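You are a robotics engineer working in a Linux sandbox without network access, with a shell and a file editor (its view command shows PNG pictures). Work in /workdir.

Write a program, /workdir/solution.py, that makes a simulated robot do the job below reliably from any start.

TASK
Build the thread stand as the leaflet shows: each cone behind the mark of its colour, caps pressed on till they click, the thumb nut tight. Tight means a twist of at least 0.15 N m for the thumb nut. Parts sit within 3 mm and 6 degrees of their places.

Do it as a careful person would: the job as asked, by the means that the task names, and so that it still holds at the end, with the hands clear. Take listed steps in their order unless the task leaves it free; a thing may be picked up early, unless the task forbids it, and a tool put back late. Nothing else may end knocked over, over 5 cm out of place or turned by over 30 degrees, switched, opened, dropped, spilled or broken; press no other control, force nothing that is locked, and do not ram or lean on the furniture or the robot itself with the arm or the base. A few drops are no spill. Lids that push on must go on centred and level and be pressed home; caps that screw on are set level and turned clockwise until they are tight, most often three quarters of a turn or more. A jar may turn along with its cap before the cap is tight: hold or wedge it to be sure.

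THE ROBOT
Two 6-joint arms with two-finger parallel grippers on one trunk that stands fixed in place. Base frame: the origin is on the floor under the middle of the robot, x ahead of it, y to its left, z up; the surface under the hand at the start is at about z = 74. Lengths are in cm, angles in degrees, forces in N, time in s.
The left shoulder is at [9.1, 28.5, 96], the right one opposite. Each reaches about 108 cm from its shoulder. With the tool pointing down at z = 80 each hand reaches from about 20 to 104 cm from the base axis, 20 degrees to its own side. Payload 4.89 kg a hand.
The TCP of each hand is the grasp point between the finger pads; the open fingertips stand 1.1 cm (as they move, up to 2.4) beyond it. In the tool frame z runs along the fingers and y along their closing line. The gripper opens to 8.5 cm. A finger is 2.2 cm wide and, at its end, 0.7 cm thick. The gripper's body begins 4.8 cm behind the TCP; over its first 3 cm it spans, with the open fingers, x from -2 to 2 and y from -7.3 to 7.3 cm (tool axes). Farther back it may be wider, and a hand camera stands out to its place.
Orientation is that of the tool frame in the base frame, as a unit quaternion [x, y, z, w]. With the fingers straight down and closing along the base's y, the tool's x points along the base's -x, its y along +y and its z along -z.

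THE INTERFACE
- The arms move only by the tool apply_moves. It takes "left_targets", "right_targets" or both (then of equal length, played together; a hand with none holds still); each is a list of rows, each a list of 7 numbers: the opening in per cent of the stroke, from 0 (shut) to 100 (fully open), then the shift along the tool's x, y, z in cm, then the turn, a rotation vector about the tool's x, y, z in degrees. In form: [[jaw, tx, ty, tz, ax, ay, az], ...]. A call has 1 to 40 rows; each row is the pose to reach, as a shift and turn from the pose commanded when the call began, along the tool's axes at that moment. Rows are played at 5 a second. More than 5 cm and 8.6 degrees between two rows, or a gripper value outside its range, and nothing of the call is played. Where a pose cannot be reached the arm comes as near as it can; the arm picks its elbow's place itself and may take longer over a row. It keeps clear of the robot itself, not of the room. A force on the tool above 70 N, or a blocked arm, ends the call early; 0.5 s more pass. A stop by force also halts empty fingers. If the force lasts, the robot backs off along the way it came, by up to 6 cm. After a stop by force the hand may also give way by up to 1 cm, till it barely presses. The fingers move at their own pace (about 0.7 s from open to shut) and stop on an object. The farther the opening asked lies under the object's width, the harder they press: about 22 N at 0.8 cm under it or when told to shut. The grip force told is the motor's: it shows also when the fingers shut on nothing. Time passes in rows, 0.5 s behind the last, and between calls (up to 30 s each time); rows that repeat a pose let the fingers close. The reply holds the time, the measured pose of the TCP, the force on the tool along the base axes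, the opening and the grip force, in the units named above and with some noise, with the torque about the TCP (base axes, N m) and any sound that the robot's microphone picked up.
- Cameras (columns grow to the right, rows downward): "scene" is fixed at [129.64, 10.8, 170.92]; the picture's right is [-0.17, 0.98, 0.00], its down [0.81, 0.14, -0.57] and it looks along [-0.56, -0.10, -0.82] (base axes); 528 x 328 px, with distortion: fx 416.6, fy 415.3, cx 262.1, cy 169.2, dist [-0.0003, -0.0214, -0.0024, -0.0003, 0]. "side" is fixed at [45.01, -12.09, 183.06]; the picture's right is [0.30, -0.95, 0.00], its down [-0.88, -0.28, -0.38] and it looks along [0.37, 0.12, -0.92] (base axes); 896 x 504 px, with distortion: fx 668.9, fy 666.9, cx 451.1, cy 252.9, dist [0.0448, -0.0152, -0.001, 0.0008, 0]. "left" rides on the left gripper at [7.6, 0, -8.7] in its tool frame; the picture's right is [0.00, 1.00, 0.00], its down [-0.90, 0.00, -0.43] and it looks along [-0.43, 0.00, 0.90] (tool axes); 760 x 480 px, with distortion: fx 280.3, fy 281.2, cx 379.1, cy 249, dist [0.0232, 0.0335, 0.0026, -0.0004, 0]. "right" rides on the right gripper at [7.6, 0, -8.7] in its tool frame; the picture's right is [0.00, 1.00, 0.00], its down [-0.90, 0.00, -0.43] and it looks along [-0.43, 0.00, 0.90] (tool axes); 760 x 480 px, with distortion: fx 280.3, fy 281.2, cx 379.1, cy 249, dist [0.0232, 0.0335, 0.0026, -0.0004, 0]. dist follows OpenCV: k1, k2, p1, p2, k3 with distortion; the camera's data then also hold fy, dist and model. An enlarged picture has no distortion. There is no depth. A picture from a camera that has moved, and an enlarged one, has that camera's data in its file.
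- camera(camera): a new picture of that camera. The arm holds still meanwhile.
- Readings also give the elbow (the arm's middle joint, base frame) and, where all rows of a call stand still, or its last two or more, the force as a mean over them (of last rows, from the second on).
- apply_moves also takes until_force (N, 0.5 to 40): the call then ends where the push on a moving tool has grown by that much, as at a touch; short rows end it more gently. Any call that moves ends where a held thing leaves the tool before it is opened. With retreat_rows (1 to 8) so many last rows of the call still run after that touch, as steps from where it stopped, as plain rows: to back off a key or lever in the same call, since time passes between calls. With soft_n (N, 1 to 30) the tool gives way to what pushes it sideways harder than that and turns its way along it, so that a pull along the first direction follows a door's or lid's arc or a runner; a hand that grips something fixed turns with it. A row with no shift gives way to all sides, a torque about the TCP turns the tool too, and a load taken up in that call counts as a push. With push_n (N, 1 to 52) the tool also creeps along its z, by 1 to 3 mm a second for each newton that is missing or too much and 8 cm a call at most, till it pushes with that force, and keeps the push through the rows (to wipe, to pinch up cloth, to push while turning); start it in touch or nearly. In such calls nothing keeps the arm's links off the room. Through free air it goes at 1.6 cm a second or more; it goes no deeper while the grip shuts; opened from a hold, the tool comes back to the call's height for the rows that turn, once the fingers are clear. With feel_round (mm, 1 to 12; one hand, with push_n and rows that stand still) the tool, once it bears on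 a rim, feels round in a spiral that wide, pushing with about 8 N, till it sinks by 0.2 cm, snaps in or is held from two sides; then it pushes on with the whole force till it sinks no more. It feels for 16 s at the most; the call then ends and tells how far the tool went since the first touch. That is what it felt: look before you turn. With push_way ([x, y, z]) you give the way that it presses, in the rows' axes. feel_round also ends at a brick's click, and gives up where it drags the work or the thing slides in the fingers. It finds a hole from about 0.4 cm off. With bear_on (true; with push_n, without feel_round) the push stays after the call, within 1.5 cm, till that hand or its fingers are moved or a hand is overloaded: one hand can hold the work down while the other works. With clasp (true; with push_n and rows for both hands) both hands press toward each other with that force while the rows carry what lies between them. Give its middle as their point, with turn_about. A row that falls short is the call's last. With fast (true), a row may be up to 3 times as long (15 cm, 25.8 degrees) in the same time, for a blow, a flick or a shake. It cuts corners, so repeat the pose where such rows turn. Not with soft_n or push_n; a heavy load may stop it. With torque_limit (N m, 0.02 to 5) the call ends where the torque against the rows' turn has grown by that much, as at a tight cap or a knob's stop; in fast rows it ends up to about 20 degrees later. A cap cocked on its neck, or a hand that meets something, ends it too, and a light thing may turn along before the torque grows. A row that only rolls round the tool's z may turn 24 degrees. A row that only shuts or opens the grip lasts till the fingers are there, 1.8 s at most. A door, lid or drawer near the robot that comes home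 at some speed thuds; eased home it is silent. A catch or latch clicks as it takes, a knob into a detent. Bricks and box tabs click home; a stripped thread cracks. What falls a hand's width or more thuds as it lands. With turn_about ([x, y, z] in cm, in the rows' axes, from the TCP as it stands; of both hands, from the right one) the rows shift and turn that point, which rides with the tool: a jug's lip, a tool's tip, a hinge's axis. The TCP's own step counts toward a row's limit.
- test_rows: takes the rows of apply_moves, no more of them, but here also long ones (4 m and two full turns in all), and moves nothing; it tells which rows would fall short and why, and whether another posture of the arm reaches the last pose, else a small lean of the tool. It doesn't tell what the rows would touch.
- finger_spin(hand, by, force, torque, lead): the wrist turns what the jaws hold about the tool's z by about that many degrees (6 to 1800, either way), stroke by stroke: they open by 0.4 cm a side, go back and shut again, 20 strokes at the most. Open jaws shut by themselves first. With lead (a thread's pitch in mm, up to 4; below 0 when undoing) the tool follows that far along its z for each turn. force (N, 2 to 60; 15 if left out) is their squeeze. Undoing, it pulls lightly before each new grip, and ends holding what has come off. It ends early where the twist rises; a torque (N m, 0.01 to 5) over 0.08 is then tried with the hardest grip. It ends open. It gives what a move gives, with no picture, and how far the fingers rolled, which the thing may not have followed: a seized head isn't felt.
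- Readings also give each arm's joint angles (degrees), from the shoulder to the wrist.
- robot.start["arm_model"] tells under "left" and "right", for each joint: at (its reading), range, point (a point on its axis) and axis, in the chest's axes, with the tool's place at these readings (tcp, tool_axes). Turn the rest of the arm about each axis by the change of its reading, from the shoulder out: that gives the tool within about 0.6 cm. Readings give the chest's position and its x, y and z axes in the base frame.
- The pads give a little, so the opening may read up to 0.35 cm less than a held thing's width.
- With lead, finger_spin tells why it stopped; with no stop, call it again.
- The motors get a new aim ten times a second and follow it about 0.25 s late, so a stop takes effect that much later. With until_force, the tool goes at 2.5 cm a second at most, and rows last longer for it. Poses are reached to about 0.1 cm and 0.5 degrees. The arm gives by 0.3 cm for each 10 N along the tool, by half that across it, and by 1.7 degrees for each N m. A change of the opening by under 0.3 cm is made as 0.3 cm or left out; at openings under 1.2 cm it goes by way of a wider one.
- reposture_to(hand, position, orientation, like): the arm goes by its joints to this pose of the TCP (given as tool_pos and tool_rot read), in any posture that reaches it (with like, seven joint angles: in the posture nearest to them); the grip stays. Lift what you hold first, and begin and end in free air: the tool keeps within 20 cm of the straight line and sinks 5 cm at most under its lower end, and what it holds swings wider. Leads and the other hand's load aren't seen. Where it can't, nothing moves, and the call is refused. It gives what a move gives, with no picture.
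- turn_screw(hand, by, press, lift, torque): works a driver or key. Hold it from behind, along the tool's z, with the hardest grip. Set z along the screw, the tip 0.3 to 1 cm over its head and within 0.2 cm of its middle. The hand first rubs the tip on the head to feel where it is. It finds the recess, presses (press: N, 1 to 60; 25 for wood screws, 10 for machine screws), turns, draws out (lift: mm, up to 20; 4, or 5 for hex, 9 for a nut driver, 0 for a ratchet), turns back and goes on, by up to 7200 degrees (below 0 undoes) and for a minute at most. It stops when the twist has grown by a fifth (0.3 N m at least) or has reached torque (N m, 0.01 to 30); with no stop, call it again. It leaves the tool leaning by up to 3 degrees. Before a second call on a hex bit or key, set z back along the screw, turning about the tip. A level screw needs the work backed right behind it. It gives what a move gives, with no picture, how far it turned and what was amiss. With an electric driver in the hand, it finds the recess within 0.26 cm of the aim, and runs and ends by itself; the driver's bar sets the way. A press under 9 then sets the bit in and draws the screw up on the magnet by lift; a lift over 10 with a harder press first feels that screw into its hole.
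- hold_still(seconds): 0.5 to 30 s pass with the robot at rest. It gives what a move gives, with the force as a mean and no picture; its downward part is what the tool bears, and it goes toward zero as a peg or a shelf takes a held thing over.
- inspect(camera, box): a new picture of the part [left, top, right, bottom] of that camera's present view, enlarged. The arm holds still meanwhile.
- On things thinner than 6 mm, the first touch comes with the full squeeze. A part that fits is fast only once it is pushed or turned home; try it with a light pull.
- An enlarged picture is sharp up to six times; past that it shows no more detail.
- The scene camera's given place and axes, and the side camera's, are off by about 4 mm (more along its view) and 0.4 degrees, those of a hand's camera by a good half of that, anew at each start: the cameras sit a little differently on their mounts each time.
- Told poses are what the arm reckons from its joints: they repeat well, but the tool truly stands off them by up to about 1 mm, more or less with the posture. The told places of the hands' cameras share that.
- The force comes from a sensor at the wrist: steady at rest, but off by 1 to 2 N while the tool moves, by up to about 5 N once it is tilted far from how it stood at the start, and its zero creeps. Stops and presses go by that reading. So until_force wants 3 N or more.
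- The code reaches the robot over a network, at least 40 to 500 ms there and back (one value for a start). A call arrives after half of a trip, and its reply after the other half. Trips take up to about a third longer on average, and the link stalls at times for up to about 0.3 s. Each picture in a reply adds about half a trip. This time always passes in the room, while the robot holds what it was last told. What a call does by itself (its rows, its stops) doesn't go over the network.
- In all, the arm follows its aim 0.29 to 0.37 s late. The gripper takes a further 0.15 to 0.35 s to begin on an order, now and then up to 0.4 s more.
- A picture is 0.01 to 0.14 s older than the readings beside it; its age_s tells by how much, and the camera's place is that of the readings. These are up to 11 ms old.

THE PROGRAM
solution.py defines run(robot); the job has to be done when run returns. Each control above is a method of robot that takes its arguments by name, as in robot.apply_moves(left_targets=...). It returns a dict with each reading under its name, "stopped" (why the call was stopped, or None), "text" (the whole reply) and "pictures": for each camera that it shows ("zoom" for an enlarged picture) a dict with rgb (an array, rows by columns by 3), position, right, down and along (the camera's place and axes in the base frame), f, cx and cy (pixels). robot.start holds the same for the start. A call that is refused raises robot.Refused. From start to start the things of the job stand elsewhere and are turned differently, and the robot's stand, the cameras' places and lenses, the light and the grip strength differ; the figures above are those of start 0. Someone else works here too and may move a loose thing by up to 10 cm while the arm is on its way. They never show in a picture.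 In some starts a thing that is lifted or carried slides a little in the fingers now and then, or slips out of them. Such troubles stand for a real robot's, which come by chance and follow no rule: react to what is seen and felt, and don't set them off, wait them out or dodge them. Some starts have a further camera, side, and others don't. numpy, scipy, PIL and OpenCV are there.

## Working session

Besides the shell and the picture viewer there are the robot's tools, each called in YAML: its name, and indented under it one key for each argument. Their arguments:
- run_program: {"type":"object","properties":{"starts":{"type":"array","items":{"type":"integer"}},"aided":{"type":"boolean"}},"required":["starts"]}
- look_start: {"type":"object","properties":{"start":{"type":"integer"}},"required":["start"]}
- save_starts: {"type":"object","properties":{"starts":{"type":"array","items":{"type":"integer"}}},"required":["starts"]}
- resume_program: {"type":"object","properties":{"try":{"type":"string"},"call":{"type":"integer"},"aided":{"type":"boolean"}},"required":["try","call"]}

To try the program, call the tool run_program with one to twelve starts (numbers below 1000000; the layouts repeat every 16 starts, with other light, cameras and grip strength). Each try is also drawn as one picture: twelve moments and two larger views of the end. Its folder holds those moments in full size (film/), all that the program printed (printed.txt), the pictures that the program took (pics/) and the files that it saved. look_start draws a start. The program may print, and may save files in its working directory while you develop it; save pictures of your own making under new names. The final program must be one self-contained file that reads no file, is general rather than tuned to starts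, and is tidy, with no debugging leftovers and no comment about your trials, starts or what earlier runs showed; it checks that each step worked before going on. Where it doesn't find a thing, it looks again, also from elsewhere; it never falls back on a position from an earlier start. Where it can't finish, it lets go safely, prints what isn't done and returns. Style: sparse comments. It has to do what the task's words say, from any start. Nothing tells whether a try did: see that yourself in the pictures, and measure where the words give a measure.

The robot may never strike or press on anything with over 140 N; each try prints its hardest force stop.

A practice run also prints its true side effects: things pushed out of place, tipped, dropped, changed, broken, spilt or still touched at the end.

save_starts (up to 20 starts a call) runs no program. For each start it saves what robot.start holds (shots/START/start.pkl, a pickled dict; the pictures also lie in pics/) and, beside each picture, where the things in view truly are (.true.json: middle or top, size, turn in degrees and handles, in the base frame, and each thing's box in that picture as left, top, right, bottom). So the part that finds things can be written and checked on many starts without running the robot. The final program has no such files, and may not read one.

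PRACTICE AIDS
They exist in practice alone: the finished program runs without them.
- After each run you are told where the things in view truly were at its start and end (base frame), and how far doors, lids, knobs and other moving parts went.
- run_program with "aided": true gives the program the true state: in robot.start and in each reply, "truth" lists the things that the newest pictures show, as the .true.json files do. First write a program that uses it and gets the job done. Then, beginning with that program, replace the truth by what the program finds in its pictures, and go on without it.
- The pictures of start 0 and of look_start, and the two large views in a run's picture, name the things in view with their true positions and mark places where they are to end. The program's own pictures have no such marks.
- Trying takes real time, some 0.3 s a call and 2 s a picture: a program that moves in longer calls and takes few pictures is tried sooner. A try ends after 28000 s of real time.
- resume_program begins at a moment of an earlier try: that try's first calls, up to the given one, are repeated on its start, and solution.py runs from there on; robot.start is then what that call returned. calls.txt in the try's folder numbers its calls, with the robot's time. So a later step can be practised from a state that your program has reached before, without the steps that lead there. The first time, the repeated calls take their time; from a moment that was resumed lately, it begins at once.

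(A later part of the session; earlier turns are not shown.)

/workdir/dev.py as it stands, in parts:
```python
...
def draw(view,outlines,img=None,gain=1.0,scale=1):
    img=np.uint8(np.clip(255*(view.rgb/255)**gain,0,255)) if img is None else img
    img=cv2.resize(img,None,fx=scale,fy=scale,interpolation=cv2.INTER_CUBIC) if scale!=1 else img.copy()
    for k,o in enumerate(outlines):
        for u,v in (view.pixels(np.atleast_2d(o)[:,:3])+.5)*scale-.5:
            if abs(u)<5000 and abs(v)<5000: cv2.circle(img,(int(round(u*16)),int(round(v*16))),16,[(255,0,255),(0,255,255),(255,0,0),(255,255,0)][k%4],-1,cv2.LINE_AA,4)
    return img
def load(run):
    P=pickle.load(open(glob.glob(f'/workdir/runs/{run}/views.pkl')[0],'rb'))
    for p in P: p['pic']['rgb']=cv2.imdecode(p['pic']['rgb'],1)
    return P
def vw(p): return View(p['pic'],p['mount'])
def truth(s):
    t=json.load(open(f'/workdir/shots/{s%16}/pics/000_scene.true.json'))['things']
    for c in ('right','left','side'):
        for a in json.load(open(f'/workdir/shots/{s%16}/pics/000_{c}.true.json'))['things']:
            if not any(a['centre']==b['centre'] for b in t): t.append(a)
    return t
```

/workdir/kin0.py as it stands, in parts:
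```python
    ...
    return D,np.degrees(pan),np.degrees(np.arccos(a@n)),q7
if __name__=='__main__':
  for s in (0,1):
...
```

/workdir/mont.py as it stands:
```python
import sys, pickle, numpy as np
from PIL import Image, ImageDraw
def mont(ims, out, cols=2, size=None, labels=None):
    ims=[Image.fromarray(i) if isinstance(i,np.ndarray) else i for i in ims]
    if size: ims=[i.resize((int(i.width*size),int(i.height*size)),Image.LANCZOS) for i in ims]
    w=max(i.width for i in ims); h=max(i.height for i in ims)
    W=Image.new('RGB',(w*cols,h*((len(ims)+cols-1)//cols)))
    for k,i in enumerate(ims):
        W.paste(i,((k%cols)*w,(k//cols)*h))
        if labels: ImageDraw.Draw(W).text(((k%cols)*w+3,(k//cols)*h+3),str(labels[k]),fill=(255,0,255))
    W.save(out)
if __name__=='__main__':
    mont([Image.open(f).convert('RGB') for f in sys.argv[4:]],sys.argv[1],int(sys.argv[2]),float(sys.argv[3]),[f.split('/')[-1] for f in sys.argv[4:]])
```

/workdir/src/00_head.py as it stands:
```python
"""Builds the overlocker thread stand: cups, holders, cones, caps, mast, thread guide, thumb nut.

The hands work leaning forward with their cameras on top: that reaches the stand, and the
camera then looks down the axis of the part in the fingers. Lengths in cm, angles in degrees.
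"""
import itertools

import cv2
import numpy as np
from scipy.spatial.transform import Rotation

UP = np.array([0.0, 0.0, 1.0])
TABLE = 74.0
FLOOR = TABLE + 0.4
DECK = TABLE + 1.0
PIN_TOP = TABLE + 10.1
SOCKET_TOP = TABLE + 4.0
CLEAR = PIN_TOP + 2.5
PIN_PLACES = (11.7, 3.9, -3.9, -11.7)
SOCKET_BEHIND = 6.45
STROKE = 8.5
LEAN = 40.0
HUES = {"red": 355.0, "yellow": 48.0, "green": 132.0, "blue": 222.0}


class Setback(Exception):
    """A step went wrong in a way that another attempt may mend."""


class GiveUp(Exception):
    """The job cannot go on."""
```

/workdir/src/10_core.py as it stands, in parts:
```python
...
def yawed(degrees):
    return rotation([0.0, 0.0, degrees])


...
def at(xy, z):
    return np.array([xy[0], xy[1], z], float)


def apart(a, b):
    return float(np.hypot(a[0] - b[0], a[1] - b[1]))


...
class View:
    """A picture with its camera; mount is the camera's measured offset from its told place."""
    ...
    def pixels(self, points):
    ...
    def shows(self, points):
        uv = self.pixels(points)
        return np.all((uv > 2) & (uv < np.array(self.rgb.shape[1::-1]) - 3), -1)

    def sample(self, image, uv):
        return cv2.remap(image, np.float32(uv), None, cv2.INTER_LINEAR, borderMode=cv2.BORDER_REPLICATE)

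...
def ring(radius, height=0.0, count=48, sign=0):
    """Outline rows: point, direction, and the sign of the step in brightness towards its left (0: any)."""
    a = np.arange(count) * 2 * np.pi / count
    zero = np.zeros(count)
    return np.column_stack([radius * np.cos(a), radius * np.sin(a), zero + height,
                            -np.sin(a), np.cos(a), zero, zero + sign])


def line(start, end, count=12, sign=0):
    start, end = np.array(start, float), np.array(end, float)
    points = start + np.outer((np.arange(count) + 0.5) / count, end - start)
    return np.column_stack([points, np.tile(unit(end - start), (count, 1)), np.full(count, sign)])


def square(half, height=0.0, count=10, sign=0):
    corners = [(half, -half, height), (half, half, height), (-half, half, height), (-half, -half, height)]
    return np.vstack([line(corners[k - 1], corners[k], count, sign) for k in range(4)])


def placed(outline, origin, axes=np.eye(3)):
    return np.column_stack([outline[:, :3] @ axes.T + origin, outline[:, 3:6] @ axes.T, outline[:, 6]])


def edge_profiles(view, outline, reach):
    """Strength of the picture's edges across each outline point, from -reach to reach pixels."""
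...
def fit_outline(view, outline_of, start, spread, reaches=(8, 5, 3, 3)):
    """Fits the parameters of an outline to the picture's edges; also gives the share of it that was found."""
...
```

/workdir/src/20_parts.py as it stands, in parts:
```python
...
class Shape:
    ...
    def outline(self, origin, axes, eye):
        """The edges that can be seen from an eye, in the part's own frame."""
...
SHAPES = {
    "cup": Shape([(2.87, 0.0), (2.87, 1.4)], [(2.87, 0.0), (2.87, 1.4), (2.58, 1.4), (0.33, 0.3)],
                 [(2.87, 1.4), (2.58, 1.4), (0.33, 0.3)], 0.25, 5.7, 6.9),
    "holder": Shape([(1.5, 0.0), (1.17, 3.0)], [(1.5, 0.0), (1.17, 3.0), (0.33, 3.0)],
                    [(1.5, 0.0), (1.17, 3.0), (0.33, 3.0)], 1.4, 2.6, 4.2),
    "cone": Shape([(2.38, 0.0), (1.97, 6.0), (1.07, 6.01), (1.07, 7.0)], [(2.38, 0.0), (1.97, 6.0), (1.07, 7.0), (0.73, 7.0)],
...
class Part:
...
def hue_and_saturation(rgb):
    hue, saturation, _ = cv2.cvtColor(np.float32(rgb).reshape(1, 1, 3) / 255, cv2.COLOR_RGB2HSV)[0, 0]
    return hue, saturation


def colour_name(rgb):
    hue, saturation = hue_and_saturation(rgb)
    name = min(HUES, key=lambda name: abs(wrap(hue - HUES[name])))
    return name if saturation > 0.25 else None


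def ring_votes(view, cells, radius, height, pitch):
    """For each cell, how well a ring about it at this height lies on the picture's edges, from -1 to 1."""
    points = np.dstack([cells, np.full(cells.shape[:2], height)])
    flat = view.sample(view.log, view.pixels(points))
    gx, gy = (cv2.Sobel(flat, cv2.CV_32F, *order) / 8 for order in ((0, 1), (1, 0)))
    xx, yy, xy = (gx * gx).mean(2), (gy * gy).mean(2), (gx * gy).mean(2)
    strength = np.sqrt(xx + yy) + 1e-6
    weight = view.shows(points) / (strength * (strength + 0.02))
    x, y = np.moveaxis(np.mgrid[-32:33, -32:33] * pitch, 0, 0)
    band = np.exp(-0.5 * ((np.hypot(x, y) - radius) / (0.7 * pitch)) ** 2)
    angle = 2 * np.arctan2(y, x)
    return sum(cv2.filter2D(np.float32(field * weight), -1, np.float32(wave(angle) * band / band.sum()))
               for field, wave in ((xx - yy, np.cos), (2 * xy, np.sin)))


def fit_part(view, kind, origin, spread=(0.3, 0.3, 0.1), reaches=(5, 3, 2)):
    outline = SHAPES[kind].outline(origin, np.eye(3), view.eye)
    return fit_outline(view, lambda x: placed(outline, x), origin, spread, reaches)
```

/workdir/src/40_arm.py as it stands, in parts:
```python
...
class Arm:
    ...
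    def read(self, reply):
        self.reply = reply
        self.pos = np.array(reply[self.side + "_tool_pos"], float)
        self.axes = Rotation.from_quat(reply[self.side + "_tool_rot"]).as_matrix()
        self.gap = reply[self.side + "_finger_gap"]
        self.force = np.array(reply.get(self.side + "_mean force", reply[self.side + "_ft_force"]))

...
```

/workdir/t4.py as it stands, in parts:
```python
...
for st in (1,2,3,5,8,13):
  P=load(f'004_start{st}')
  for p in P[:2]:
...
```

```bash
cd /workdir && cat >> src/20_parts.py <<'E'


def looks_like(view, kind, origin):
    """Whether the colours at this place suit the kind of part."""
    def shade(radius, height):
        return view.colour(origin + ring(radius, height, 16)[:, :3])

    shape = SHAPES[kind]
    ground = shade(shape.radius + 0.6, 0.0).mean()
    if kind == "cone":
        return colour_name(shade(1.5, 6.0)) is not None and shade(0.9, 7.0).min() > shade(1.5, 6.0).min()
    height = 0.3 if kind == "cup" else shape.height
    face, middle = shade({"cup": 1.2, "cap": 0.55}.get(kind, 0.8), height), shade(0.1, height)
    hole = middle.mean() < 0.88 * face.mean()
    hue, saturation = hue_and_saturation(face)
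    if kind == "nut":
        return hole and saturation > 0.2 and 20 < hue < 75
    if kind == "cup":
        return hole and saturation < 0.3 and face.mean() > 0.8 * ground
    if kind == "holder":
        return hole and saturation < 0.25 and shade(1.35, 1.2).mean() < ground
    return not hole and shade(1.3, 0.35).mean() < 0.75 * ground


def find_parts(view, low, high, pitch=0.1):
    """The round parts that stand upright between two corners on the table."""
    cells = np.stack(np.meshgrid(*[np.arange(a, b, pitch) for a, b in zip(low[:2], high[:2])], indexing="ij"), -1)
    candidates = []
    for kind, shape in SHAPES.items():
        votes = np.mean([ring_votes(view, cells, radius, FLOOR - 0.1 + height, pitch) for radius, height in shape.marks], 0)
        peaks = (votes == cv2.dilate(votes, np.ones((15, 15)))) & (votes > 0.42)
        for xy, vote in zip(cells[peaks], votes[peaks]):
            origin, found = fit_part(view, kind, at(xy, FLOOR - 0.1))
            if vote + found > 1.0 and looks_like(view, kind, origin):
                candidates.append((vote + found + 0.1 * shape.height, kind, origin))
    parts, covered = [], []
    for _, kind, origin in sorted(candidates, key=lambda c: -c[0]):
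        middle = view.pixels(origin + UP * SHAPES[kind].height / 2)
        if any(cv2.pointPolygonTest(hull, tuple(map(float, middle)), False) > 0 for hull in covered):
            continue
        covered.append(cv2.convexHull(np.float32(view.pixels(
            origin + np.vstack([ring(*row)[:, :3] for row in SHAPES[kind].profile])))))
        colour = colour_name(view.colour(origin + ring(1.5, 6.0)[:, :3])) if kind == "cone" else None
        parts.append(Part(kind, origin, colour=colour))
    return parts
E
cat > t5.py <<'E'
from dev import *
def expected(T):
    out=[]
    for t in T:
        n=t['name']; k='cone' if 'overlocker' in n else n.split()[-1]
        if k in SHAPES: out.append((k,np.array(t['centre'][:2]),n.split()[0] if k=='cone' else None))
    return out
def report(tag,view,F,T):
    E=expected(T); s=''
    for p in F:
        e=min(E,key=lambda e:apart(e[1],p.origin))
        if apart(e[1],p.origin)<1.5 and e[0]==p.kind and e[2]==p.colour: continue
        s+=f' +{p.kind}({p.origin[0]:.0f},{p.origin[1]:.0f})'
    for k,xy,c in E:
        if view.shows(at(xy,75)+ring(SHAPES[k].radius,SHAPES[k].height-.6)[:,:3]).all() and not any(apart(xy,p.origin)<1.5 and p.kind==k for p in F): s+=f' -{k}({xy[0]:.0f},{xy[1]:.0f})'
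    print(tag,len(F),s)
for st in (1,2,3,5,8,13):
  P=load(f'004_start{st}'); T=truth(st)
  for k in (2,3,4,5,7):
    view=vw(P[k]); t0=time.time()
    F=find_parts(view,*{2:((62,0),(96,50)),3:((62,0),(96,50)),4:((62,-60),(96,-15)),5:((62,-60),(96,-15)),7:((62,-25),(96,15))}[k])
    report(f'{st} {k} {time.time()-t0:.1f}',view,F,T)
E
python3 t5.py
```

```text
1 2 0.6 9  +cap(91,24) +nut(72,32)
1 3 0.6 9  +cap(91,24) +nut(72,32)
1 4 0.6 8  +cap(79,-45) +cap(89,-37)
1 5 0.6 8  +cap(89,-37) +cap(79,-45)
1 7 0.5 0 
2 2 0.6 8  +cap(89,17) +nut(69,24) -cup(70,8)
2 3 0.6 8  +cap(89,17) +nut(69,24) -cup(70,8)
2 4 0.5 8  +cap(89,-50) +cap(78,-56)
2 5 0.6 8  +cap(89,-50) +cap(78,-56)
2 7 0.5 2  -cup(70,8)
3 2 0.6 10  +cap(94,23) +nut(75,32) +nut(63,9)
3 3 0.6 8  +cap(94,23) +nut(75,32)
3 4 0.5 8  +cap(86,-53) +nut(63,-36) +nut(63,-56)
3 5 0.5 6  +cap(86,-53)
3 7 0.4 0 
5 2 0.6 9  +nut(71,42) +cap(89,32)
5 3 0.6 9  +cap(89,32) +nut(71,42)
5 4 0.5 8  +cap(89,-33) +cap(79,-41) +nut(69,-32) -holder(70,-33)
5 5 0.6 8  +cap(89,-33) +cap(79,-41)
5 7 0.4 1  -holder(80,-25)
8 2 0.6 9  +cap(88,29) +nut(68,34)
8 3 0.6 9  +cap(88,29) +nut(68,34)
8 4 0.6 8  +cap(81,-44) +cap(91,-36)
8 5 0.6 8  +cap(91,-36) +cap(81,-44)
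8 7 0.5 0  -holder(81,-29)
13 2 0.6 9  +nut(69,45) +cap(88,37)
13 3 0.6 9  +nut(69,45) +cap(88,37)
13 4 0.5 7  +cap(79,-38) +cap(89,-31) -cup(70,-22)
13 5 0.6 7  +cap(89,-31) +cap(79,-38) -cup(70,-22)
13 7 0.5 2 
```

```bash
cd /workdir && cat > t6.py <<'E'
from dev import *
ims=[]
for st,k in ((5,4),(3,4),(13,5),(2,3)):
    P=load(f'004_start{st}'); view=vw(P[k])
    F=find_parts(view,*{2:((62,0),(96,50)),3:((62,0),(96,50)),4:((62,-60),(96,-15)),5:((62,-60),(96,-15)),7:((62,-25),(96,15))}[k])
    ims.append(draw(view,[placed(SHAPES[p.kind].outline(p.origin,np.eye(3),view.eye),p.origin)[::2] for p in F]))
mont(ims,'v/a.png',2)
E
python3 t6.py
```

```text
(no output)
```

View /workdir/v/a.png

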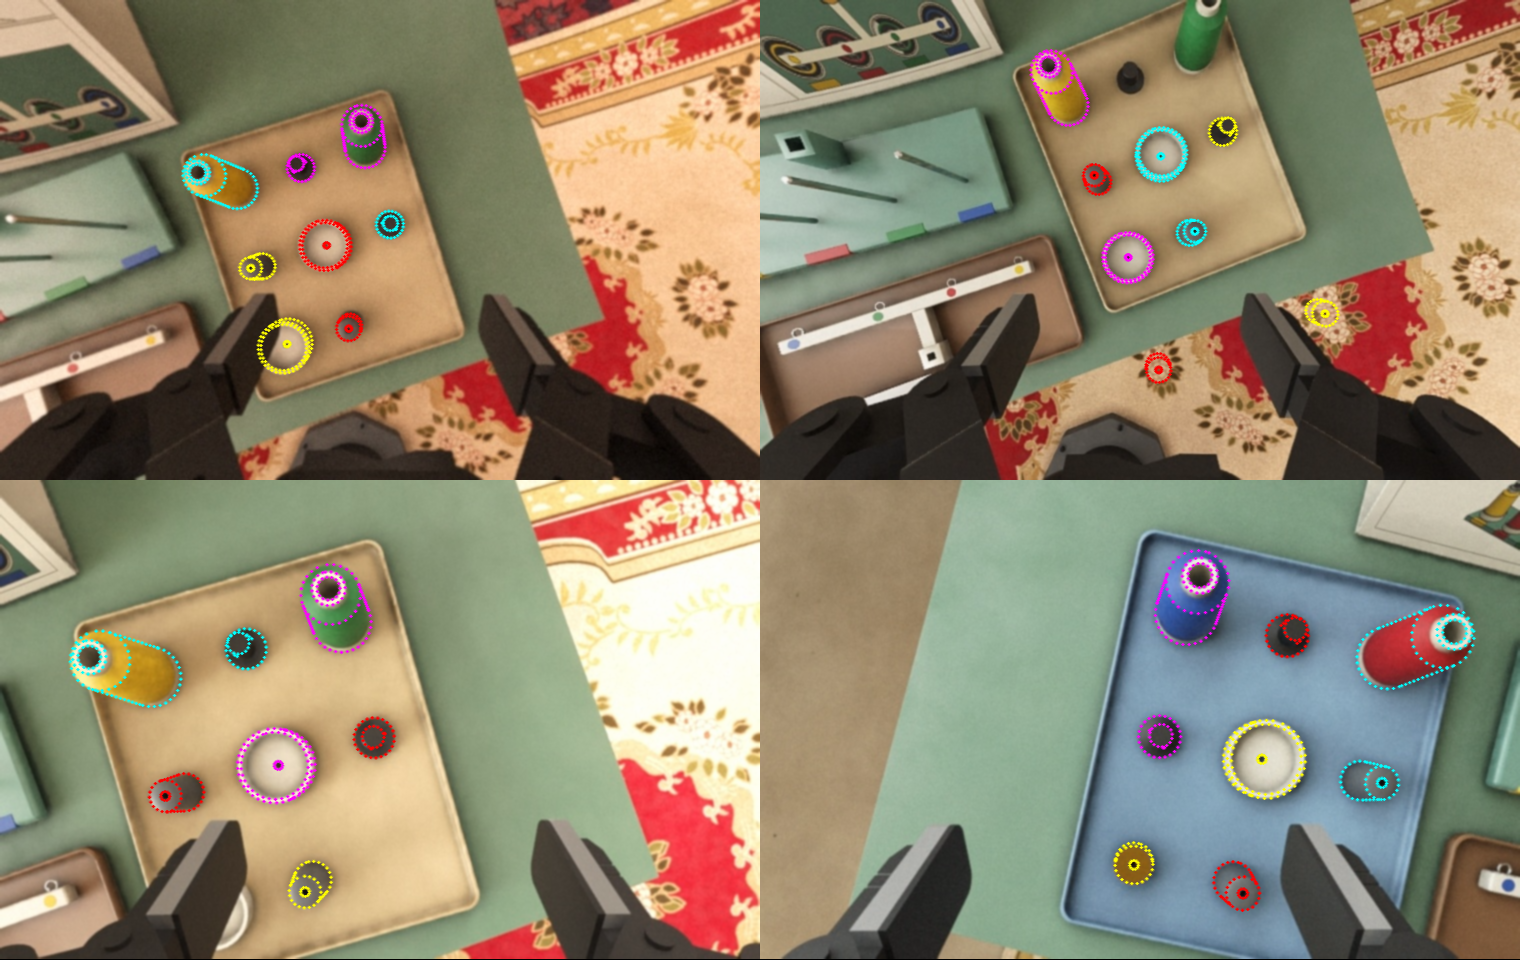

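```bash
cd /workdir && python3 - <<'E'
s=open('src/20_parts.py').read()
old=s[s.index("def ring_votes("):s.index("def fit_part(")]
s=s.replace(old,'')
s=s.replace('''    cells = np.stack(np.meshgrid(*[np.arange(a, b, pitch) for a, b in zip(low[:2], high[:2])], indexing="ij"), -1)
    candidates = []
''','''    plan = Plan(view, low, high, 0.1)
    candidates = []
''').replace("def find_parts(view, low, high, pitch=0.1):","def find_parts(view, low, high):")
s=s.replace("ring_votes(view, cells, radius, FLOOR - 0.1 + height, pitch) for","plan.votes(ring(radius, count=180), FLOOR - 0.1 + height) for").replace("zip(cells[peaks]","zip(plan.cells[peaks]")
open('src/20_parts.py','w').write(s)
s=open('src/10_core.py').read()
s=s.rstrip()+'''


class Plan:
    """A picture's edges as seen from above, on level planes between two corners."""

    def __init__(self, view, low, high, pitch):
        self.view, self.pitch, self.fields = view, pitch, {}
        self.cells = np.stack(np.meshgrid(*[np.arange(low[k], high[k], pitch) for k in (0, 1)], indexing="ij"), -1)

    def field(self, height):
        """Cosine and sine of twice the edges' direction, weighted by their strength."""
        if height not in self.fields:
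            points = np.dstack([self.cells, np.full(self.cells.shape[:2], height)])
            flat = self.view.sample(self.view.log, self.view.pixels(points))
            flat = cv2.GaussianBlur(flat, (0, 0), 0.5)
            gx, gy = (cv2.Sobel(flat, cv2.CV_32F, *order) / 8 for order in ((0, 1), (1, 0)))
            xx, yy, xy = (gx * gx).mean(2), (gy * gy).mean(2), (gx * gy).mean(2)
            strength = np.sqrt(xx + yy) + 1e-6
            weight = np.float32(self.view.shows(points) / (strength * (strength + 0.02)))
            self.fields[height] = [cv2.GaussianBlur(part * weight, (0, 0), 0.6) for part in (yy - xx, -2 * xy)]
        return self.fields[height]

    def votes(self, outline, height):
        """For each cell, how well the outline about it lies on the edges, from -1 to 1."""
        index = np.rint(outline[:, :2] / self.pitch).astype(int)
        half = np.abs(index).max(0)
        angle = 2 * np.arctan2(outline[:, 4], outline[:, 3])
        total = 0.0
        for field, wave in zip(self.field(height), (np.cos, np.sin)):
            kernel = np.zeros(2 * half + 1, np.float32)
            np.add.at(kernel, tuple((index + half).T), wave(angle) / len(angle))
            total = total + cv2.filter2D(field, -1, kernel, borderType=cv2.BORDER_CONSTANT)
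        return total

    def search(self, outline, height, yaws):
        """The best vote for a flat outline, with its place and turn."""
        results = []
        for yaw in yaws:
            votes = self.votes(placed(outline, np.zeros(3), yawed(yaw)), height)
            results.append((votes.max(), self.cells.reshape(-1, 2)[votes.argmax()], yaw))
        return max(results, key=lambda result: result[0])


'''
open('src/10_core.py','w').write(s)
E
cat > t6.py <<'E'
from dev import *
ims=[]
for st in (1,8):
    P=load(f'004_start{st}'); view=vw(P[7]); T=truth(st)
    g=[t for t in T if t['name']=='thread guide'][0]; print([t for t in T if t['name'] in('thread guide','square mast','thread stand base')])
    c=np.array(g['centre']); R=yawed(g['yaw']-90)
    X,Y=np.meshgrid(np.arange(8,-9,-.025),np.arange(15,-15,-.025),indexing='ij')
    pts=np.dstack([X,Y,X*0])@R.T+at(c,75.6)
    im=np.uint8(view.sample(view.rgb,view.pixels(pts)))
    for k in range(-14,15): cv2.line(im,(600-40*k,0),(600-40*k,8 if k%5 else 20),(255,0,255))
    for k in range(-8,8): cv2.line(im,(0,320-40*k),(8 if k%5 else 20,320-40*k),(255,0,255))
    ims.append(im)
mont(ims,'v/a.png',1)
E
python3 t6.py; python3 t5.py | grep -v "^[0-9]* [0-9] 0.[0-9] [89]  [^-]*$"
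```

```text
[{'name': 'thread stand base', 'centre': [87.8, -5.4, 79.1], 'size': [31.0, 11.8, 10.2], 'yaw': -91.0, 'tilt': 0, 'foot_top_z': [74.0, 84.1], 'box': [251, 140, 333, 222]}, {'name': 'square mast', 'centre': [67.9, -5.9, 75.0], 'size': [1.2, 1.2, 19.7], 'yaw': 38.0, 'tilt': 90, 'foot_top_z': [74.4, 75.6], 'box': [223, 186, 258, 233]}, {'name': 'thread guide', 'centre': [73.5, -6.0, 75.1], 'size': [26.0, 8.7, 1.4], 'yaw': 90.0, 'tilt': 0, 'foot_top_z': [74.4, 75.8], 'box': [239, 168, 288, 229]}]
[{'name': 'thread stand base', 'centre': [89.0, -6.0, 79.1], 'size': [31.0, 11.8, 10.2], 'yaw': -90.0, 'tilt': 0, 'foot_top_z': [74.0, 84.1], 'box': [218, 136, 328, 226]}, {'name': 'square mast', 'centre': [66.2, -4.9, 75.0], 'size': [1.2, 1.2, 19.7], 'yaw': 39.0, 'tilt': 90, 'foot_top_z': [74.4, 75.6], 'box': [170, 195, 218, 244]}, {'name': 'thread guide', 'centre': [71.8, -5.1, 75.1], 'size': [26.0, 8.7, 1.4], 'yaw': 90.0, 'tilt': 0, 'foot_top_z': [74.4, 75.8], 'box': [192, 176, 258, 236]}]
1 4 0.4 8  +cap(79,-45) +cap(89,-37)
1 5 0.4 8  +cap(89,-37) +cap(79,-45)
1 7 0.3 0 
2 2 0.5 8  +cap(89,17) +nut(69,24) -cup(70,8)
2 3 0.5 8  +cap(89,17) +nut(69,24) -cup(70,8)
2 4 0.4 8  +cap(89,-50) +cap(78,-56)
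2 5 0.4 8  +cap(89,-50) +cap(78,-56)
2 7 0.3 2  -cup(70,8)
3 2 0.5 10  +cap(94,23) +nut(75,32) +nut(63,9)
3 4 0.4 7  +cap(86,-53) +nut(63,-36)
3 5 0.4 6  +cap(86,-53) +cap(96,-45)
3 7 0.3 0 
5 4 0.4 8  +cap(89,-33) +cap(79,-41) +nut(69,-32) -holder(70,-33)
5 5 0.4 8  +cap(89,-33) +cap(79,-41)
5 7 0.3 1  -holder(80,-25)
8 4 0.4 8  +cap(81,-44) +cap(91,-36)
8 5 0.4 8  +cap(91,-36) +cap(81,-44)
8 7 0.3 0  -holder(81,-29)
13 4 0.4 7  +cap(79,-38) +cap(89,-31) -cup(70,-22)
13 5 0.4 7  +cap(89,-31) +cap(79,-38) -cup(70,-22)
13 7 0.3 2 
```

View /workdir/v/a.png

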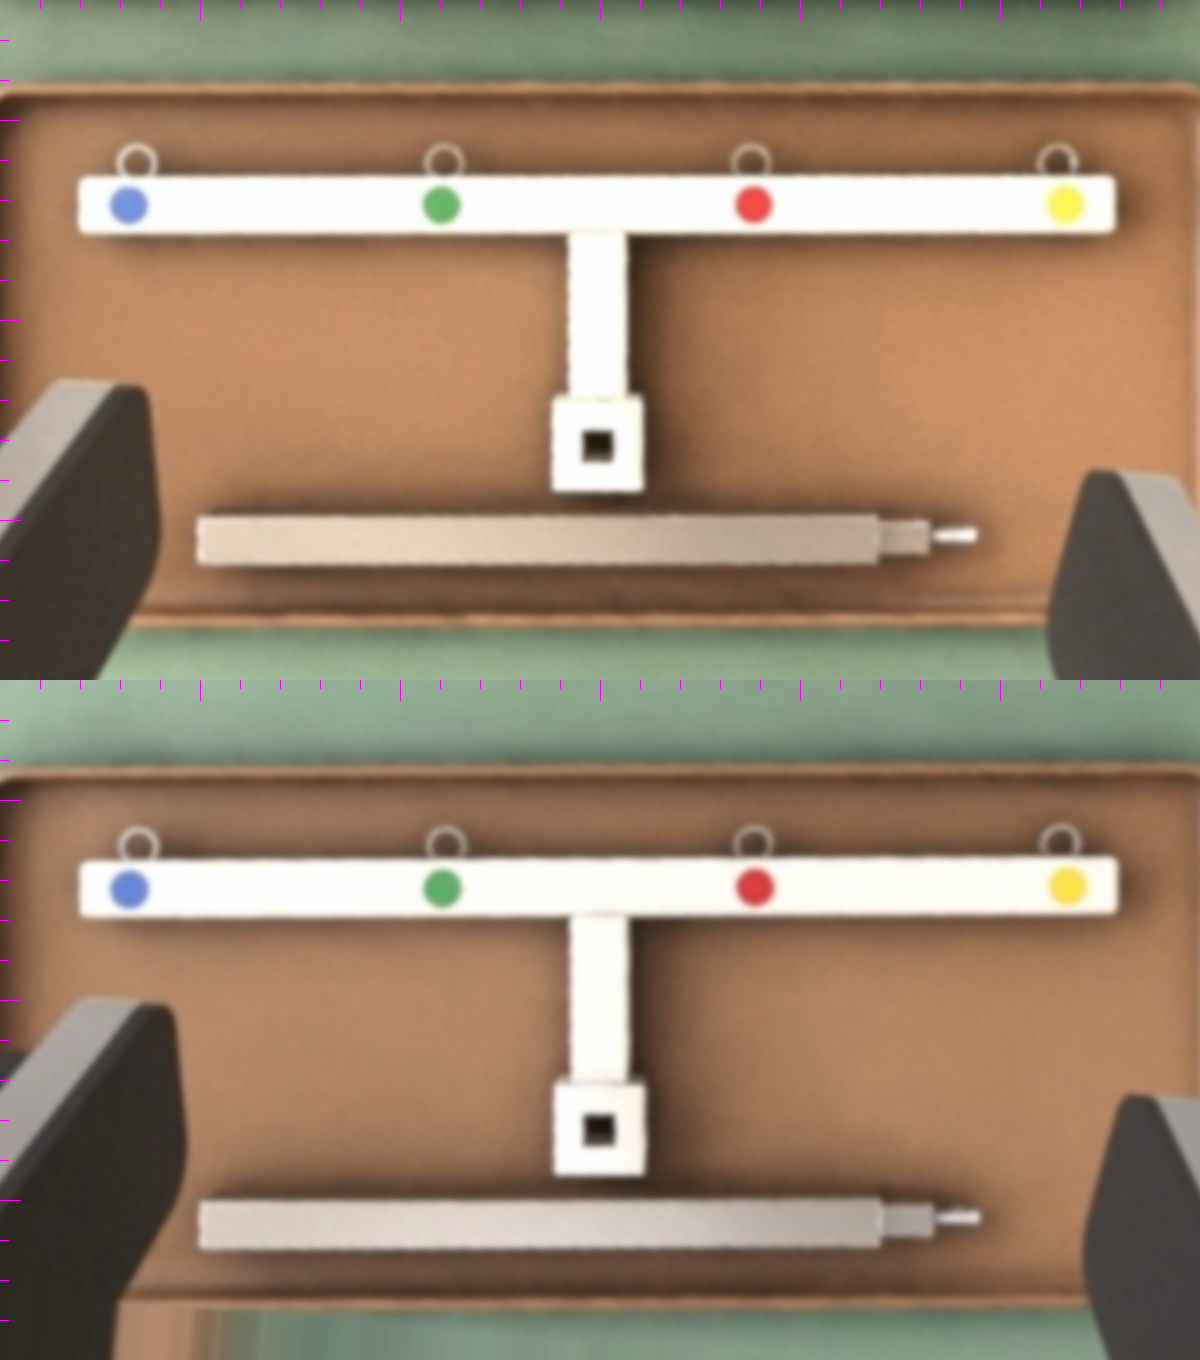

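```bash
cd /workdir && cat > src/30_fixtures.py <<'E'
# ---------------------------------------------------------------- stand, mast and guide

def path(corners, height=0.0, density=4.0, sign=0):
    points = [at(corner, height) for corner in corners]
    return np.vstack([line(a, b, max(4, int(density * apart(a, b))), sign) for a, b in zip(points, points[1:])])


def mirrored(half):
    """An outline that is the same on both sides of its x axis."""
    return np.vstack([half, half * [1, -1, 1, -1, 1, 1, 1]])


# The stand's origin is on its deck in the middle of the pins, x points away from the marks.
MARKS = np.vstack([path([(-4.0, y - 2), (-2.95, y - 2), (-2.95, y + 2), (-4.0, y + 2)], 0.05, 8) for y in PIN_PLACES])
RIM = mirrored(path([(-3.0, 15.5), (7.0, 15.5)], -0.2, 3))
SOCKET = np.vstack([square(1.2), square(0.63, sign=-1)])

# The guide's origin is under the middle of its hub, x points away from its bar.
HUB = np.vstack([square(1.1, 1.4), square(0.42, 1.4, 6, -1)])
BAR = mirrored(path([(-1.3, 0.7), (-5.3, 0.7), (-5.3, 13.0), (-6.7, 13.0), (-6.7, 0.0)], 1.2, 2))
DOTS = np.vstack([placed(ring(0.45, 1.2, 10), [-6.0, y, 0.0]) for y in PIN_PLACES])
GUIDE = np.vstack([HUB, BAR, DOTS])

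# The lying mast's origin is the middle of its foot, x points to its stud.
MAST = mirrored(np.vstack([path([(0.0, 0.6), (17.0, 0.6)], 0.6, 2), path([(0.0, 0.0), (0.0, 0.6)], 0.6, 14),
                           path([(17.0, 0.6), (17.0, 0.4), (18.4, 0.4), (18.4, 0.0)], 0.4, 8),
                           path([(18.5, 0.25), (19.6, 0.25)], 0.0, 8)]))


def fit_level(view, outline, origin, yaw, spread=(0.3, 0.3, 0.05, 1.0), reaches=(6, 4, 3, 2)):
    x, found = fit_outline(view, lambda x: placed(outline, x[:3], yawed(x[3])), np.r_[origin, yaw], spread, reaches)
    return x[:3], x[3], found


def find_level(view, outline, level, low, high, yaws):
    """Looks for a thing whose origin is at a known level; gives its place, its turn and how well it fits."""
    height = level + np.median(outline[:, 2])
    vote, xy, yaw = Plan(view, low, high, 0.15).search(outline, height, yaws)
    origin, yaw, found = fit_level(view, outline, at(xy, level), yaw)
    return origin, yaw, (vote + found) / 2
E
cat > t6.py <<'E'
from dev import *
ims=[]
for st in (1,2,3,5,8,13):
    P=load(f'004_start{st}'); view=vw(P[7]); T={t['name']:t for t in truth(st)}
    t0=time.time()
    o,yaw,q=find_level(view,np.vstack([MARKS,RIM]),DECK,(74,-36),(104,26),np.arange(-15,15.1,1.0))
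    b=T['thread stand base']
    so,sy,sq=fit_level(view,SOCKET,at(o+yawed(yaw)@[SOCKET_BEHIND,0,0],SOCKET_TOP),yaw)
    print(st,'stand',(o+yawed(yaw)@[2,0,0])[:2]-b['centre'][:2],round(yaw-b['yaw']-90,1),round(q,2),'socket',(so-o)@yawed(yaw),round(sy-yaw,1),sq,[colour_name(view.colour(o+(ring(.3)[:,:3]+[-3.5,y,0])@yawed(yaw).T)) for y in PIN_PLACES],round(time.time()-t0,1))
    g,gy,gq=find_level(view,GUIDE,FLOOR,(56,-30),(88,20),np.arange(0,360,2.0))
    b=T['thread guide']
    print('   guide',(g+yawed(gy)@[-3.25,0,0])[:2]-b['centre'][:2],round(gy-b['yaw']-90,1),round(gq,2),round(time.time()-t0,1))
    m,my,mq=find_level(view,MAST,FLOOR+.6,(56,-30),(88,20),np.arange(0,360,2.0))
    b=T['square mast']
    print('   mast',(m+yawed(my)@[9.85,0,0])[:2]-b['centre'][:2],round(my,1),round(mq,2),round(time.time()-t0,1))
    ims.append(draw(view,[placed(np.vstack([MARKS,RIM]),o,yawed(yaw))[::2],placed(SOCKET,so,yawed(sy))[::2],placed(GUIDE,g,yawed(gy)),placed(MAST,m,yawed(my))]))
mont(ims,'v/a.png',2)
E
python3 t6.py
```

```text
1 stand [ 0.328 -0.074] 0.3 0.66 socket [6.348 0.122 2.991] -0.0 0.275 ['yellow', 'red', 'green', 'blue'] 0.3
   guide [0.132 0.045] 0.2 0.8 1.6
   mast [0.133 0.157] 270.1 0.64 2.9
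2 stand [0.255 0.051] 0.3 0.63 socket [ 6.393 -0.135  2.997] 0.0 0.225 ['yellow', 'red', 'green', 'blue'] 0.2
   guide [-0.029 -0.01 ] 0.4 0.81 1.5
   mast [ 7.948 18.538] 2.4 0.49 2.8
3 stand [ 0.408 -0.069] 0.3 0.64 socket [6.45  0.    2.985] 0.0 0.0 ['yellow', 'red', 'green', 'blue'] 0.2
   guide [0.077 0.08 ] -0.4 0.82 1.5
   mast [0.04  0.126] 268.6 0.76 2.8
5 stand [ 0.29  -0.034] -0.0 0.64 socket [6.356 0.175 2.991] -0.1 0.15 ['yellow', 'red', 'green', 'blue'] 0.3
   guide [-0.     0.093] 0.2 0.72 1.5
   mast [-1.403 -4.924] 266.5 0.45 2.7
8 stand [ 0.284 -0.22 ] -0.1 0.61 socket [6.346 0.023 2.995] -0.1 0.125 ['yellow', 'red', 'green', 'blue'] 0.2
   guide [0.064 0.059] 0.2 0.74 1.4
   mast [ 0.026 -0.002] 270.3 0.69 2.8
13 stand [ 0.337 -0.104] 0.1 0.63 socket [6.353 0.315 3.001] -0.0 0.775 ['yellow', 'red', 'green', 'blue'] 0.3
   guide [0.155 0.03 ] 0.4 0.75 1.5
   mast [8.693 2.932] 270.9 0.44 2.8
```

View /workdir/v/a.png

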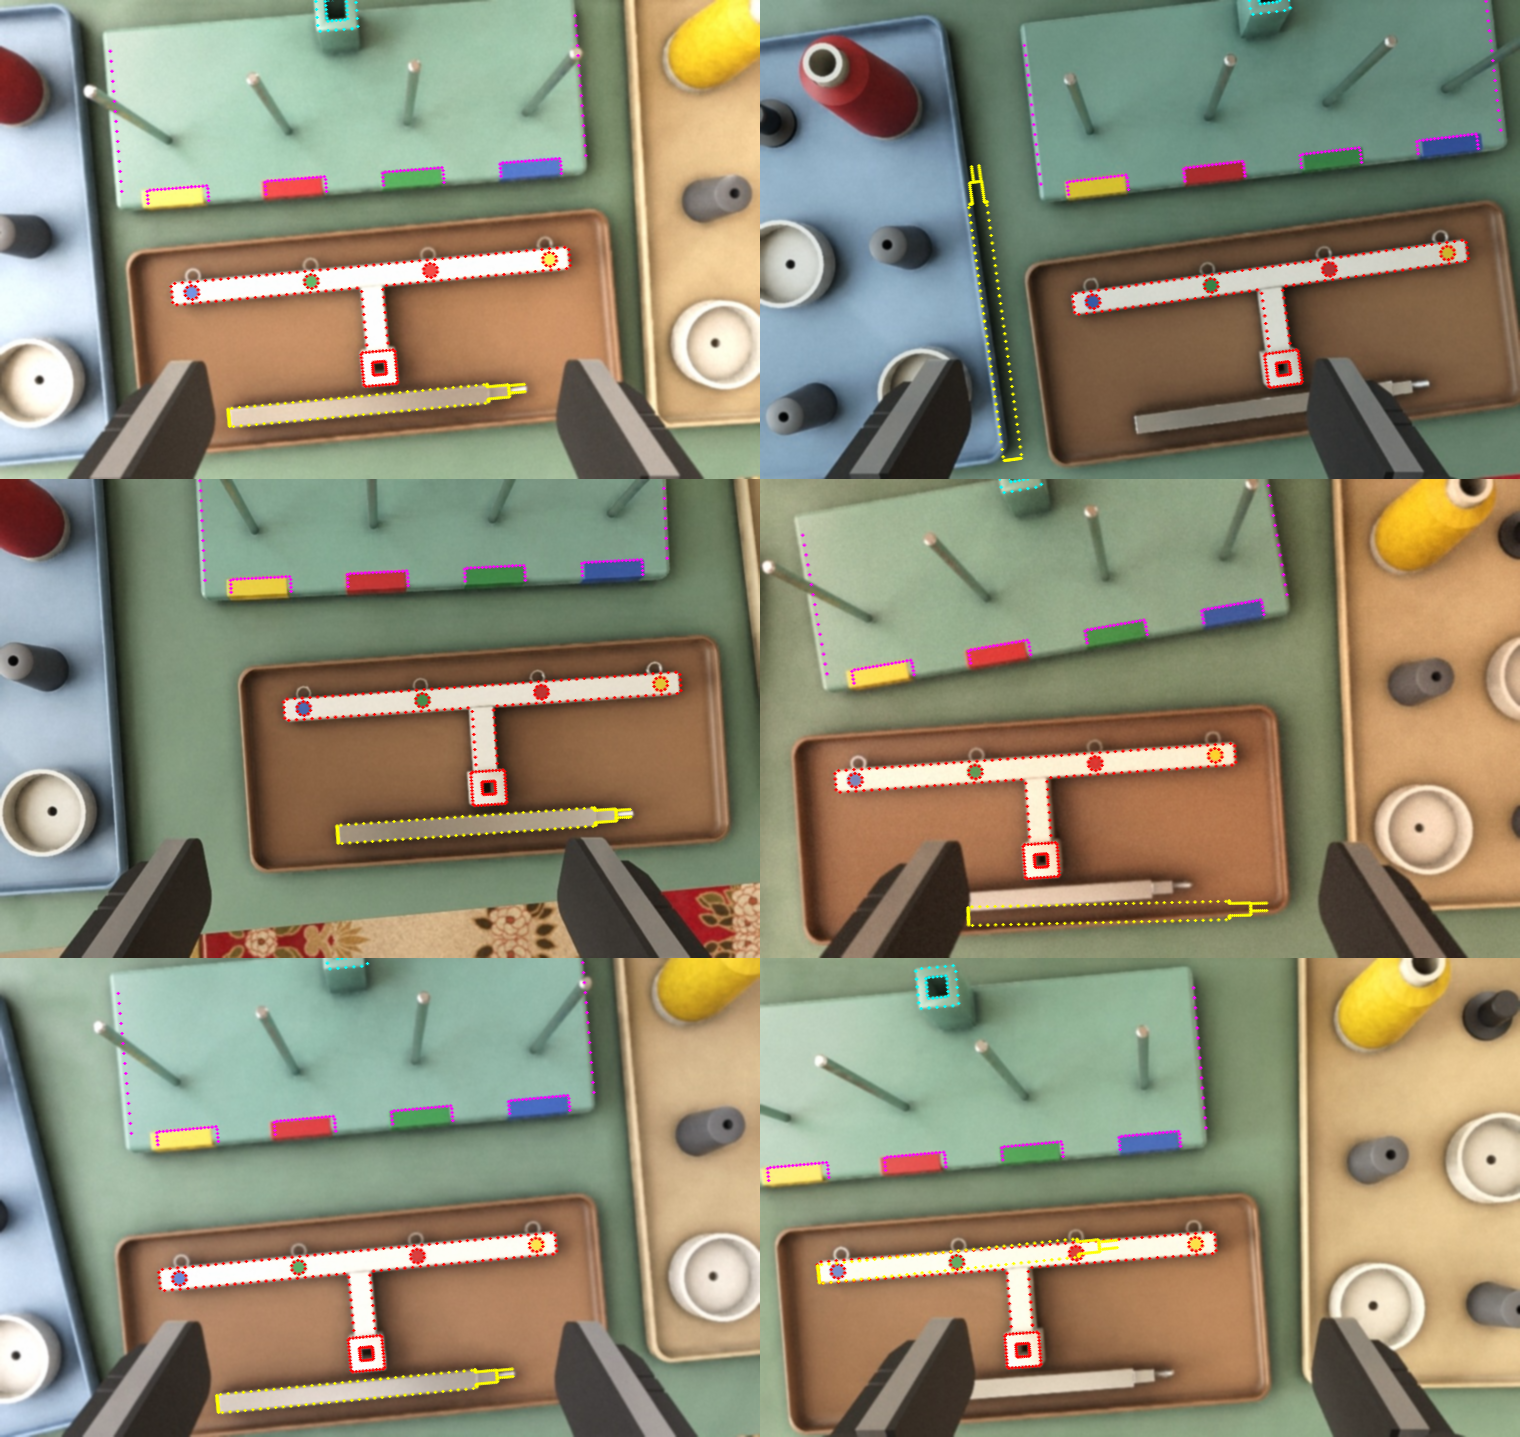

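```bash
cd /workdir && cat > t7.py <<'E'
from dev import *
class Multi:
    pass
def fit_multi(views,outline_of,start,spread,reaches=(6,4,3,2,2)):
    start,spread=np.array(start,float),np.array(spread,float); x=start.copy()
    for reach in reaches:
        O=[];S=[];W=[]
        for view in views:
            outline=outline_of(x,view)
            strength, normal = edge_profiles(view, outline, reach + 1)
            steps = np.arange(-reach, reach + 1)
            peak = 1 + np.argmax(strength[:, 1:-1] * np.exp(-0.5 * (steps / reach) ** 2), 1)
            before, top, after = (strength[np.arange(len(peak)), peak + k] for k in (-1, 0, 1))
            O.append(steps[peak - 1] + np.clip((after - before) / (2 * (2 * top - before - after) + 1e-9), -0.5, 0.5))
            W.append(top ** 2 / (top ** 2 + 0.02 ** 2) * (top >= np.maximum(before, after)))
            uv = view.pixels(outline[:, :3])
            S.append(np.column_stack([np.sum((view.pixels(outline_of(x + 0.01 * d,view)[:, :3]) - uv) * normal, 1) * 100 for d in np.diag(spread)]))
        offset,slopes,trust=np.concatenate(O),np.vstack(S),np.concatenate(W)
        step = np.zeros(len(x))
        for width in np.geomspace(reach, 0.3 + 0.15 * reach, 6):
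            weight = trust / (1 + ((offset - slopes @ step) / width) ** 2) ** 2 / 4
            step = np.linalg.solve(slopes.T @ (weight[:, None] * slopes) + np.eye(len(x)), slopes.T @ (weight * offset) - (x - start) / spread)
        x += step * spread
    return x,float(np.mean((np.abs(offset - slopes @ step) < 1.5) & (trust > 0.2)))
if __name__=='__main__':
  for st in (2,3,5,8,13):
    P=load(f'004_start{st}'); T={t['name']:t for t in truth(st)}; b=T['thread stand base']
    views=[vw(P[k]) for k in (2,4,6,7)]+[View(P[k]['pic'],P[k+3+k]['mount']) for k in (0,1)]
    yaw=b['yaw']+90; o=np.array(b['centre'])-yawed(yaw)@[2,0,0]
    def om(x,view):
        M=np.vstack([path([(-3.9, y - x[5]), (-3.05, y - x[5]), (-3.05, y + x[5]), (-3.9, y + x[5])], 0.0, 8) for y in np.array([1.5,.5,-.5,-1.5])*x[4]])
        return placed(M,x[:3],yawed(x[3]))
    x,f=fit_multi(views,om,[o[0],o[1],75.4,yaw,7.8,2],[.3,.3,.5,1,.1,.1])
    def osk(x,view): return placed(np.vstack([square(x[4]), square(x[5], sign=-1)]),x[:3],yawed(x[3]))
    s,fs=fit_multi(views,osk,[*(o+yawed(yaw)@[6.4,0,0])[:2],78,yaw,1.2,.63],[.3,.3,.5,1,.1,.1])
    print(st,'marks',(x[:3]-at(o,0))@yawed(yaw),x[3]-yaw,x[4:],round(f,2),'socket',(s[:3]-at(o,0))@yawed(yaw),s[4:],round(fs,2))
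    out=[]
    for y in PIN_PLACES:
        p,fp=fit_multi(views,lambda x,v:placed(ring(.27,0,16),x),at(o+yawed(yaw)@[0,y,0],84.1),[.3,.3,.3],(4,3,2,2))
        out.append((p-at(o,0))@yawed(yaw))
    print('   pins',*out)
E
python3 t7.py
```

```text
2 marks [ 0.282  0.06  75.442] 0.2526306094166486 [7.822 1.951] 0.57 socket [ 6.444  0.136 78.426] [1.216 0.56 ] 0.42
   pins [-0.128 11.687 84.029] [ 0.274  3.839 83.987] [ 0.    -3.904 84.023] [ -0.037 -11.724  83.965]
3 marks [ 0.332  0.041 75.55 ] 0.30319102226139183 [7.797 1.949] 0.58 socket [ 6.794  0.036 78.059] [1.206 0.592] 0.3
   pins [ 0.017 11.594 83.922] [-0.112  3.881 84.058] [-0.11  -3.826 84.106] [  0.071 -11.693  84.048]
5 marks [ 0.253 -0.011 75.573] -0.043072860703992966 [7.81  1.963] 0.54 socket [ 6.438  0.095 78.422] [1.229 0.582] 0.43
   pins [ 0.168 11.755 84.032] [ 0.068  3.747 84.098] [-0.151 -3.892 84.054] [  0.159 -11.805  84.151]
8 marks [ 0.285 -0.039 75.463] -0.1036957888126254 [7.812 1.946] 0.5 socket [ 6.468  0.012 78.381] [1.23  0.525] 0.35
   pins [-0.027 11.792 84.097] [ 0.021  3.744 83.878] [-0.137 -3.829 83.974] [ -0.059 -11.791  84.111]
13 marks [ 0.35  -0.03  75.476] 0.10129347352838218 [7.822 1.949] 0.57 socket [ 6.545  0.087 78.334] [1.209 0.578] 0.46
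   pins [ 0.031 11.652 84.092] [-0.03   3.877 84.066] [-0.047 -3.919 84.059] [ -0.05  -11.713  84.012]
```

```bash
cd /workdir && sed -i 's/^DECK = .*/DECK = TABLE + 1.4/; s/^SOCKET_TOP = .*/SOCKET_TOP = TABLE + 4.4/' src/00_head.py && sed -i 's/(-4.0, y - 2), (-2.95, y - 2), (-2.95, y + 2), (-4.0, y + 2)\], 0.05/(-3.7, y - 1.95), (-2.75, y - 1.95), (-2.75, y + 1.95), (-3.7, y + 1.95)], 0.08/; s/square(0.63, sign=-1)/square(0.6, sign=-1)/' src/30_fixtures.py && cat > t6.py <<'E'
from dev import *
D=pickle.load(open('runs/003_start0/out.pkl','rb'))
print([(k,type(v)) for k,v in D.items()][:40]); 
k='cup_pin'; print(D[k].keys() if isinstance(D[k],dict) else [type(x) for x in D[k]])
E
python3 t6.py | cut -c1-1500; sed -n 1,60p xlib.py | grep -n -i -A8 "def zoom"
```

```text
[('survL', <class 'dict'>), ('survR', <class 'dict'>), ('survM', <class 'dict'>), ('g1', <class 'dict'>), ('g2', <class 'dict'>), ('cup_pre_w', <class 'dict'>), ('cup_pre', <class 'dict'>), ('cup_in_w', <class 'dict'>), ('cup_in', <class 'dict'>), ('cup_pin_w', <class 'dict'>), ('cup_pin', <class 'dict'>), ('cup_over', <class 'dict'>), ('holder_pre_w', <class 'dict'>), ('holder_pre', <class 'dict'>), ('holder_in_w', <class 'dict'>), ('holder_in', <class 'dict'>), ('holder_pin_w', <class 'dict'>), ('holder_pin', <class 'dict'>), ('holder_over', <class 'dict'>), ('cap_pre_w', <class 'dict'>), ('cap_pre', <class 'dict'>), ('cap_in_w', <class 'dict'>), ('cap_in', <class 'dict'>), ('cap_pin_w', <class 'dict'>), ('cap_pin', <class 'dict'>), ('cap_over', <class 'dict'>)]
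dict_keys(['position', 'right', 'down', 'along', 'f', 'cx', 'cy', 'age_s', 'rgb'])
45:    def zoom(s,name,P,half):
46-        pic=dict(position=s.p+s.R@[7.6,0,-8.7],right=s.R[:,1],down=s.R@[-.903,0,-.43],along=s.R@[-.43,0,.903],f=280.3,cx=379.1,cy=249)
47-        u=proj(pic,P)
48-        box=[int(u[0]-half*1.58),int(u[1]-half),int(u[0]+half*1.58),int(u[1]+half)]
49-        OUT[name]=s.r.inspect(camera=s.side,box=box)['pictures']['zoom']; return OUT[name]
50-def ext(robot,name,P,half,cam='side'):
51-    u=proj(robot.start['pictures'][cam] if cam in robot.start['pictures'] else EXT[cam],P)
52-    OUT[name]=robot.inspect(camera=cam,box=[int(u[0]-half*1.6),int(u[1]-half),int(u[0]+half*1.6),int(u[1]+half)])['pictures']['zoom']
53-def save(): pickle.dump(OUT,open('out.pkl','wb'))
```

```bash
cd /workdir && cat > t6.py <<'E'
from dev import *
D=pickle.load(open('runs/003_start0/out.pkl','rb'))
ims=[np.uint8(255*(D[f'{a}_{b}']['rgb']/255)**.7) for a in('cup','holder','cap') for b in('in','pin','over')]
mont(ims,'v/a.png',3,size=.66)
print([ (k,round(D[k]['f'])) for k in D if k.startswith('cup')])
E
python3 t6.py
```

```text
[('cup_pre_w', 280), ('cup_pre', 1131), ('cup_in_w', 280), ('cup_in', 756), ('cup_pin_w', 280), ('cup_pin', 1684), ('cup_over', 1352)]
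```

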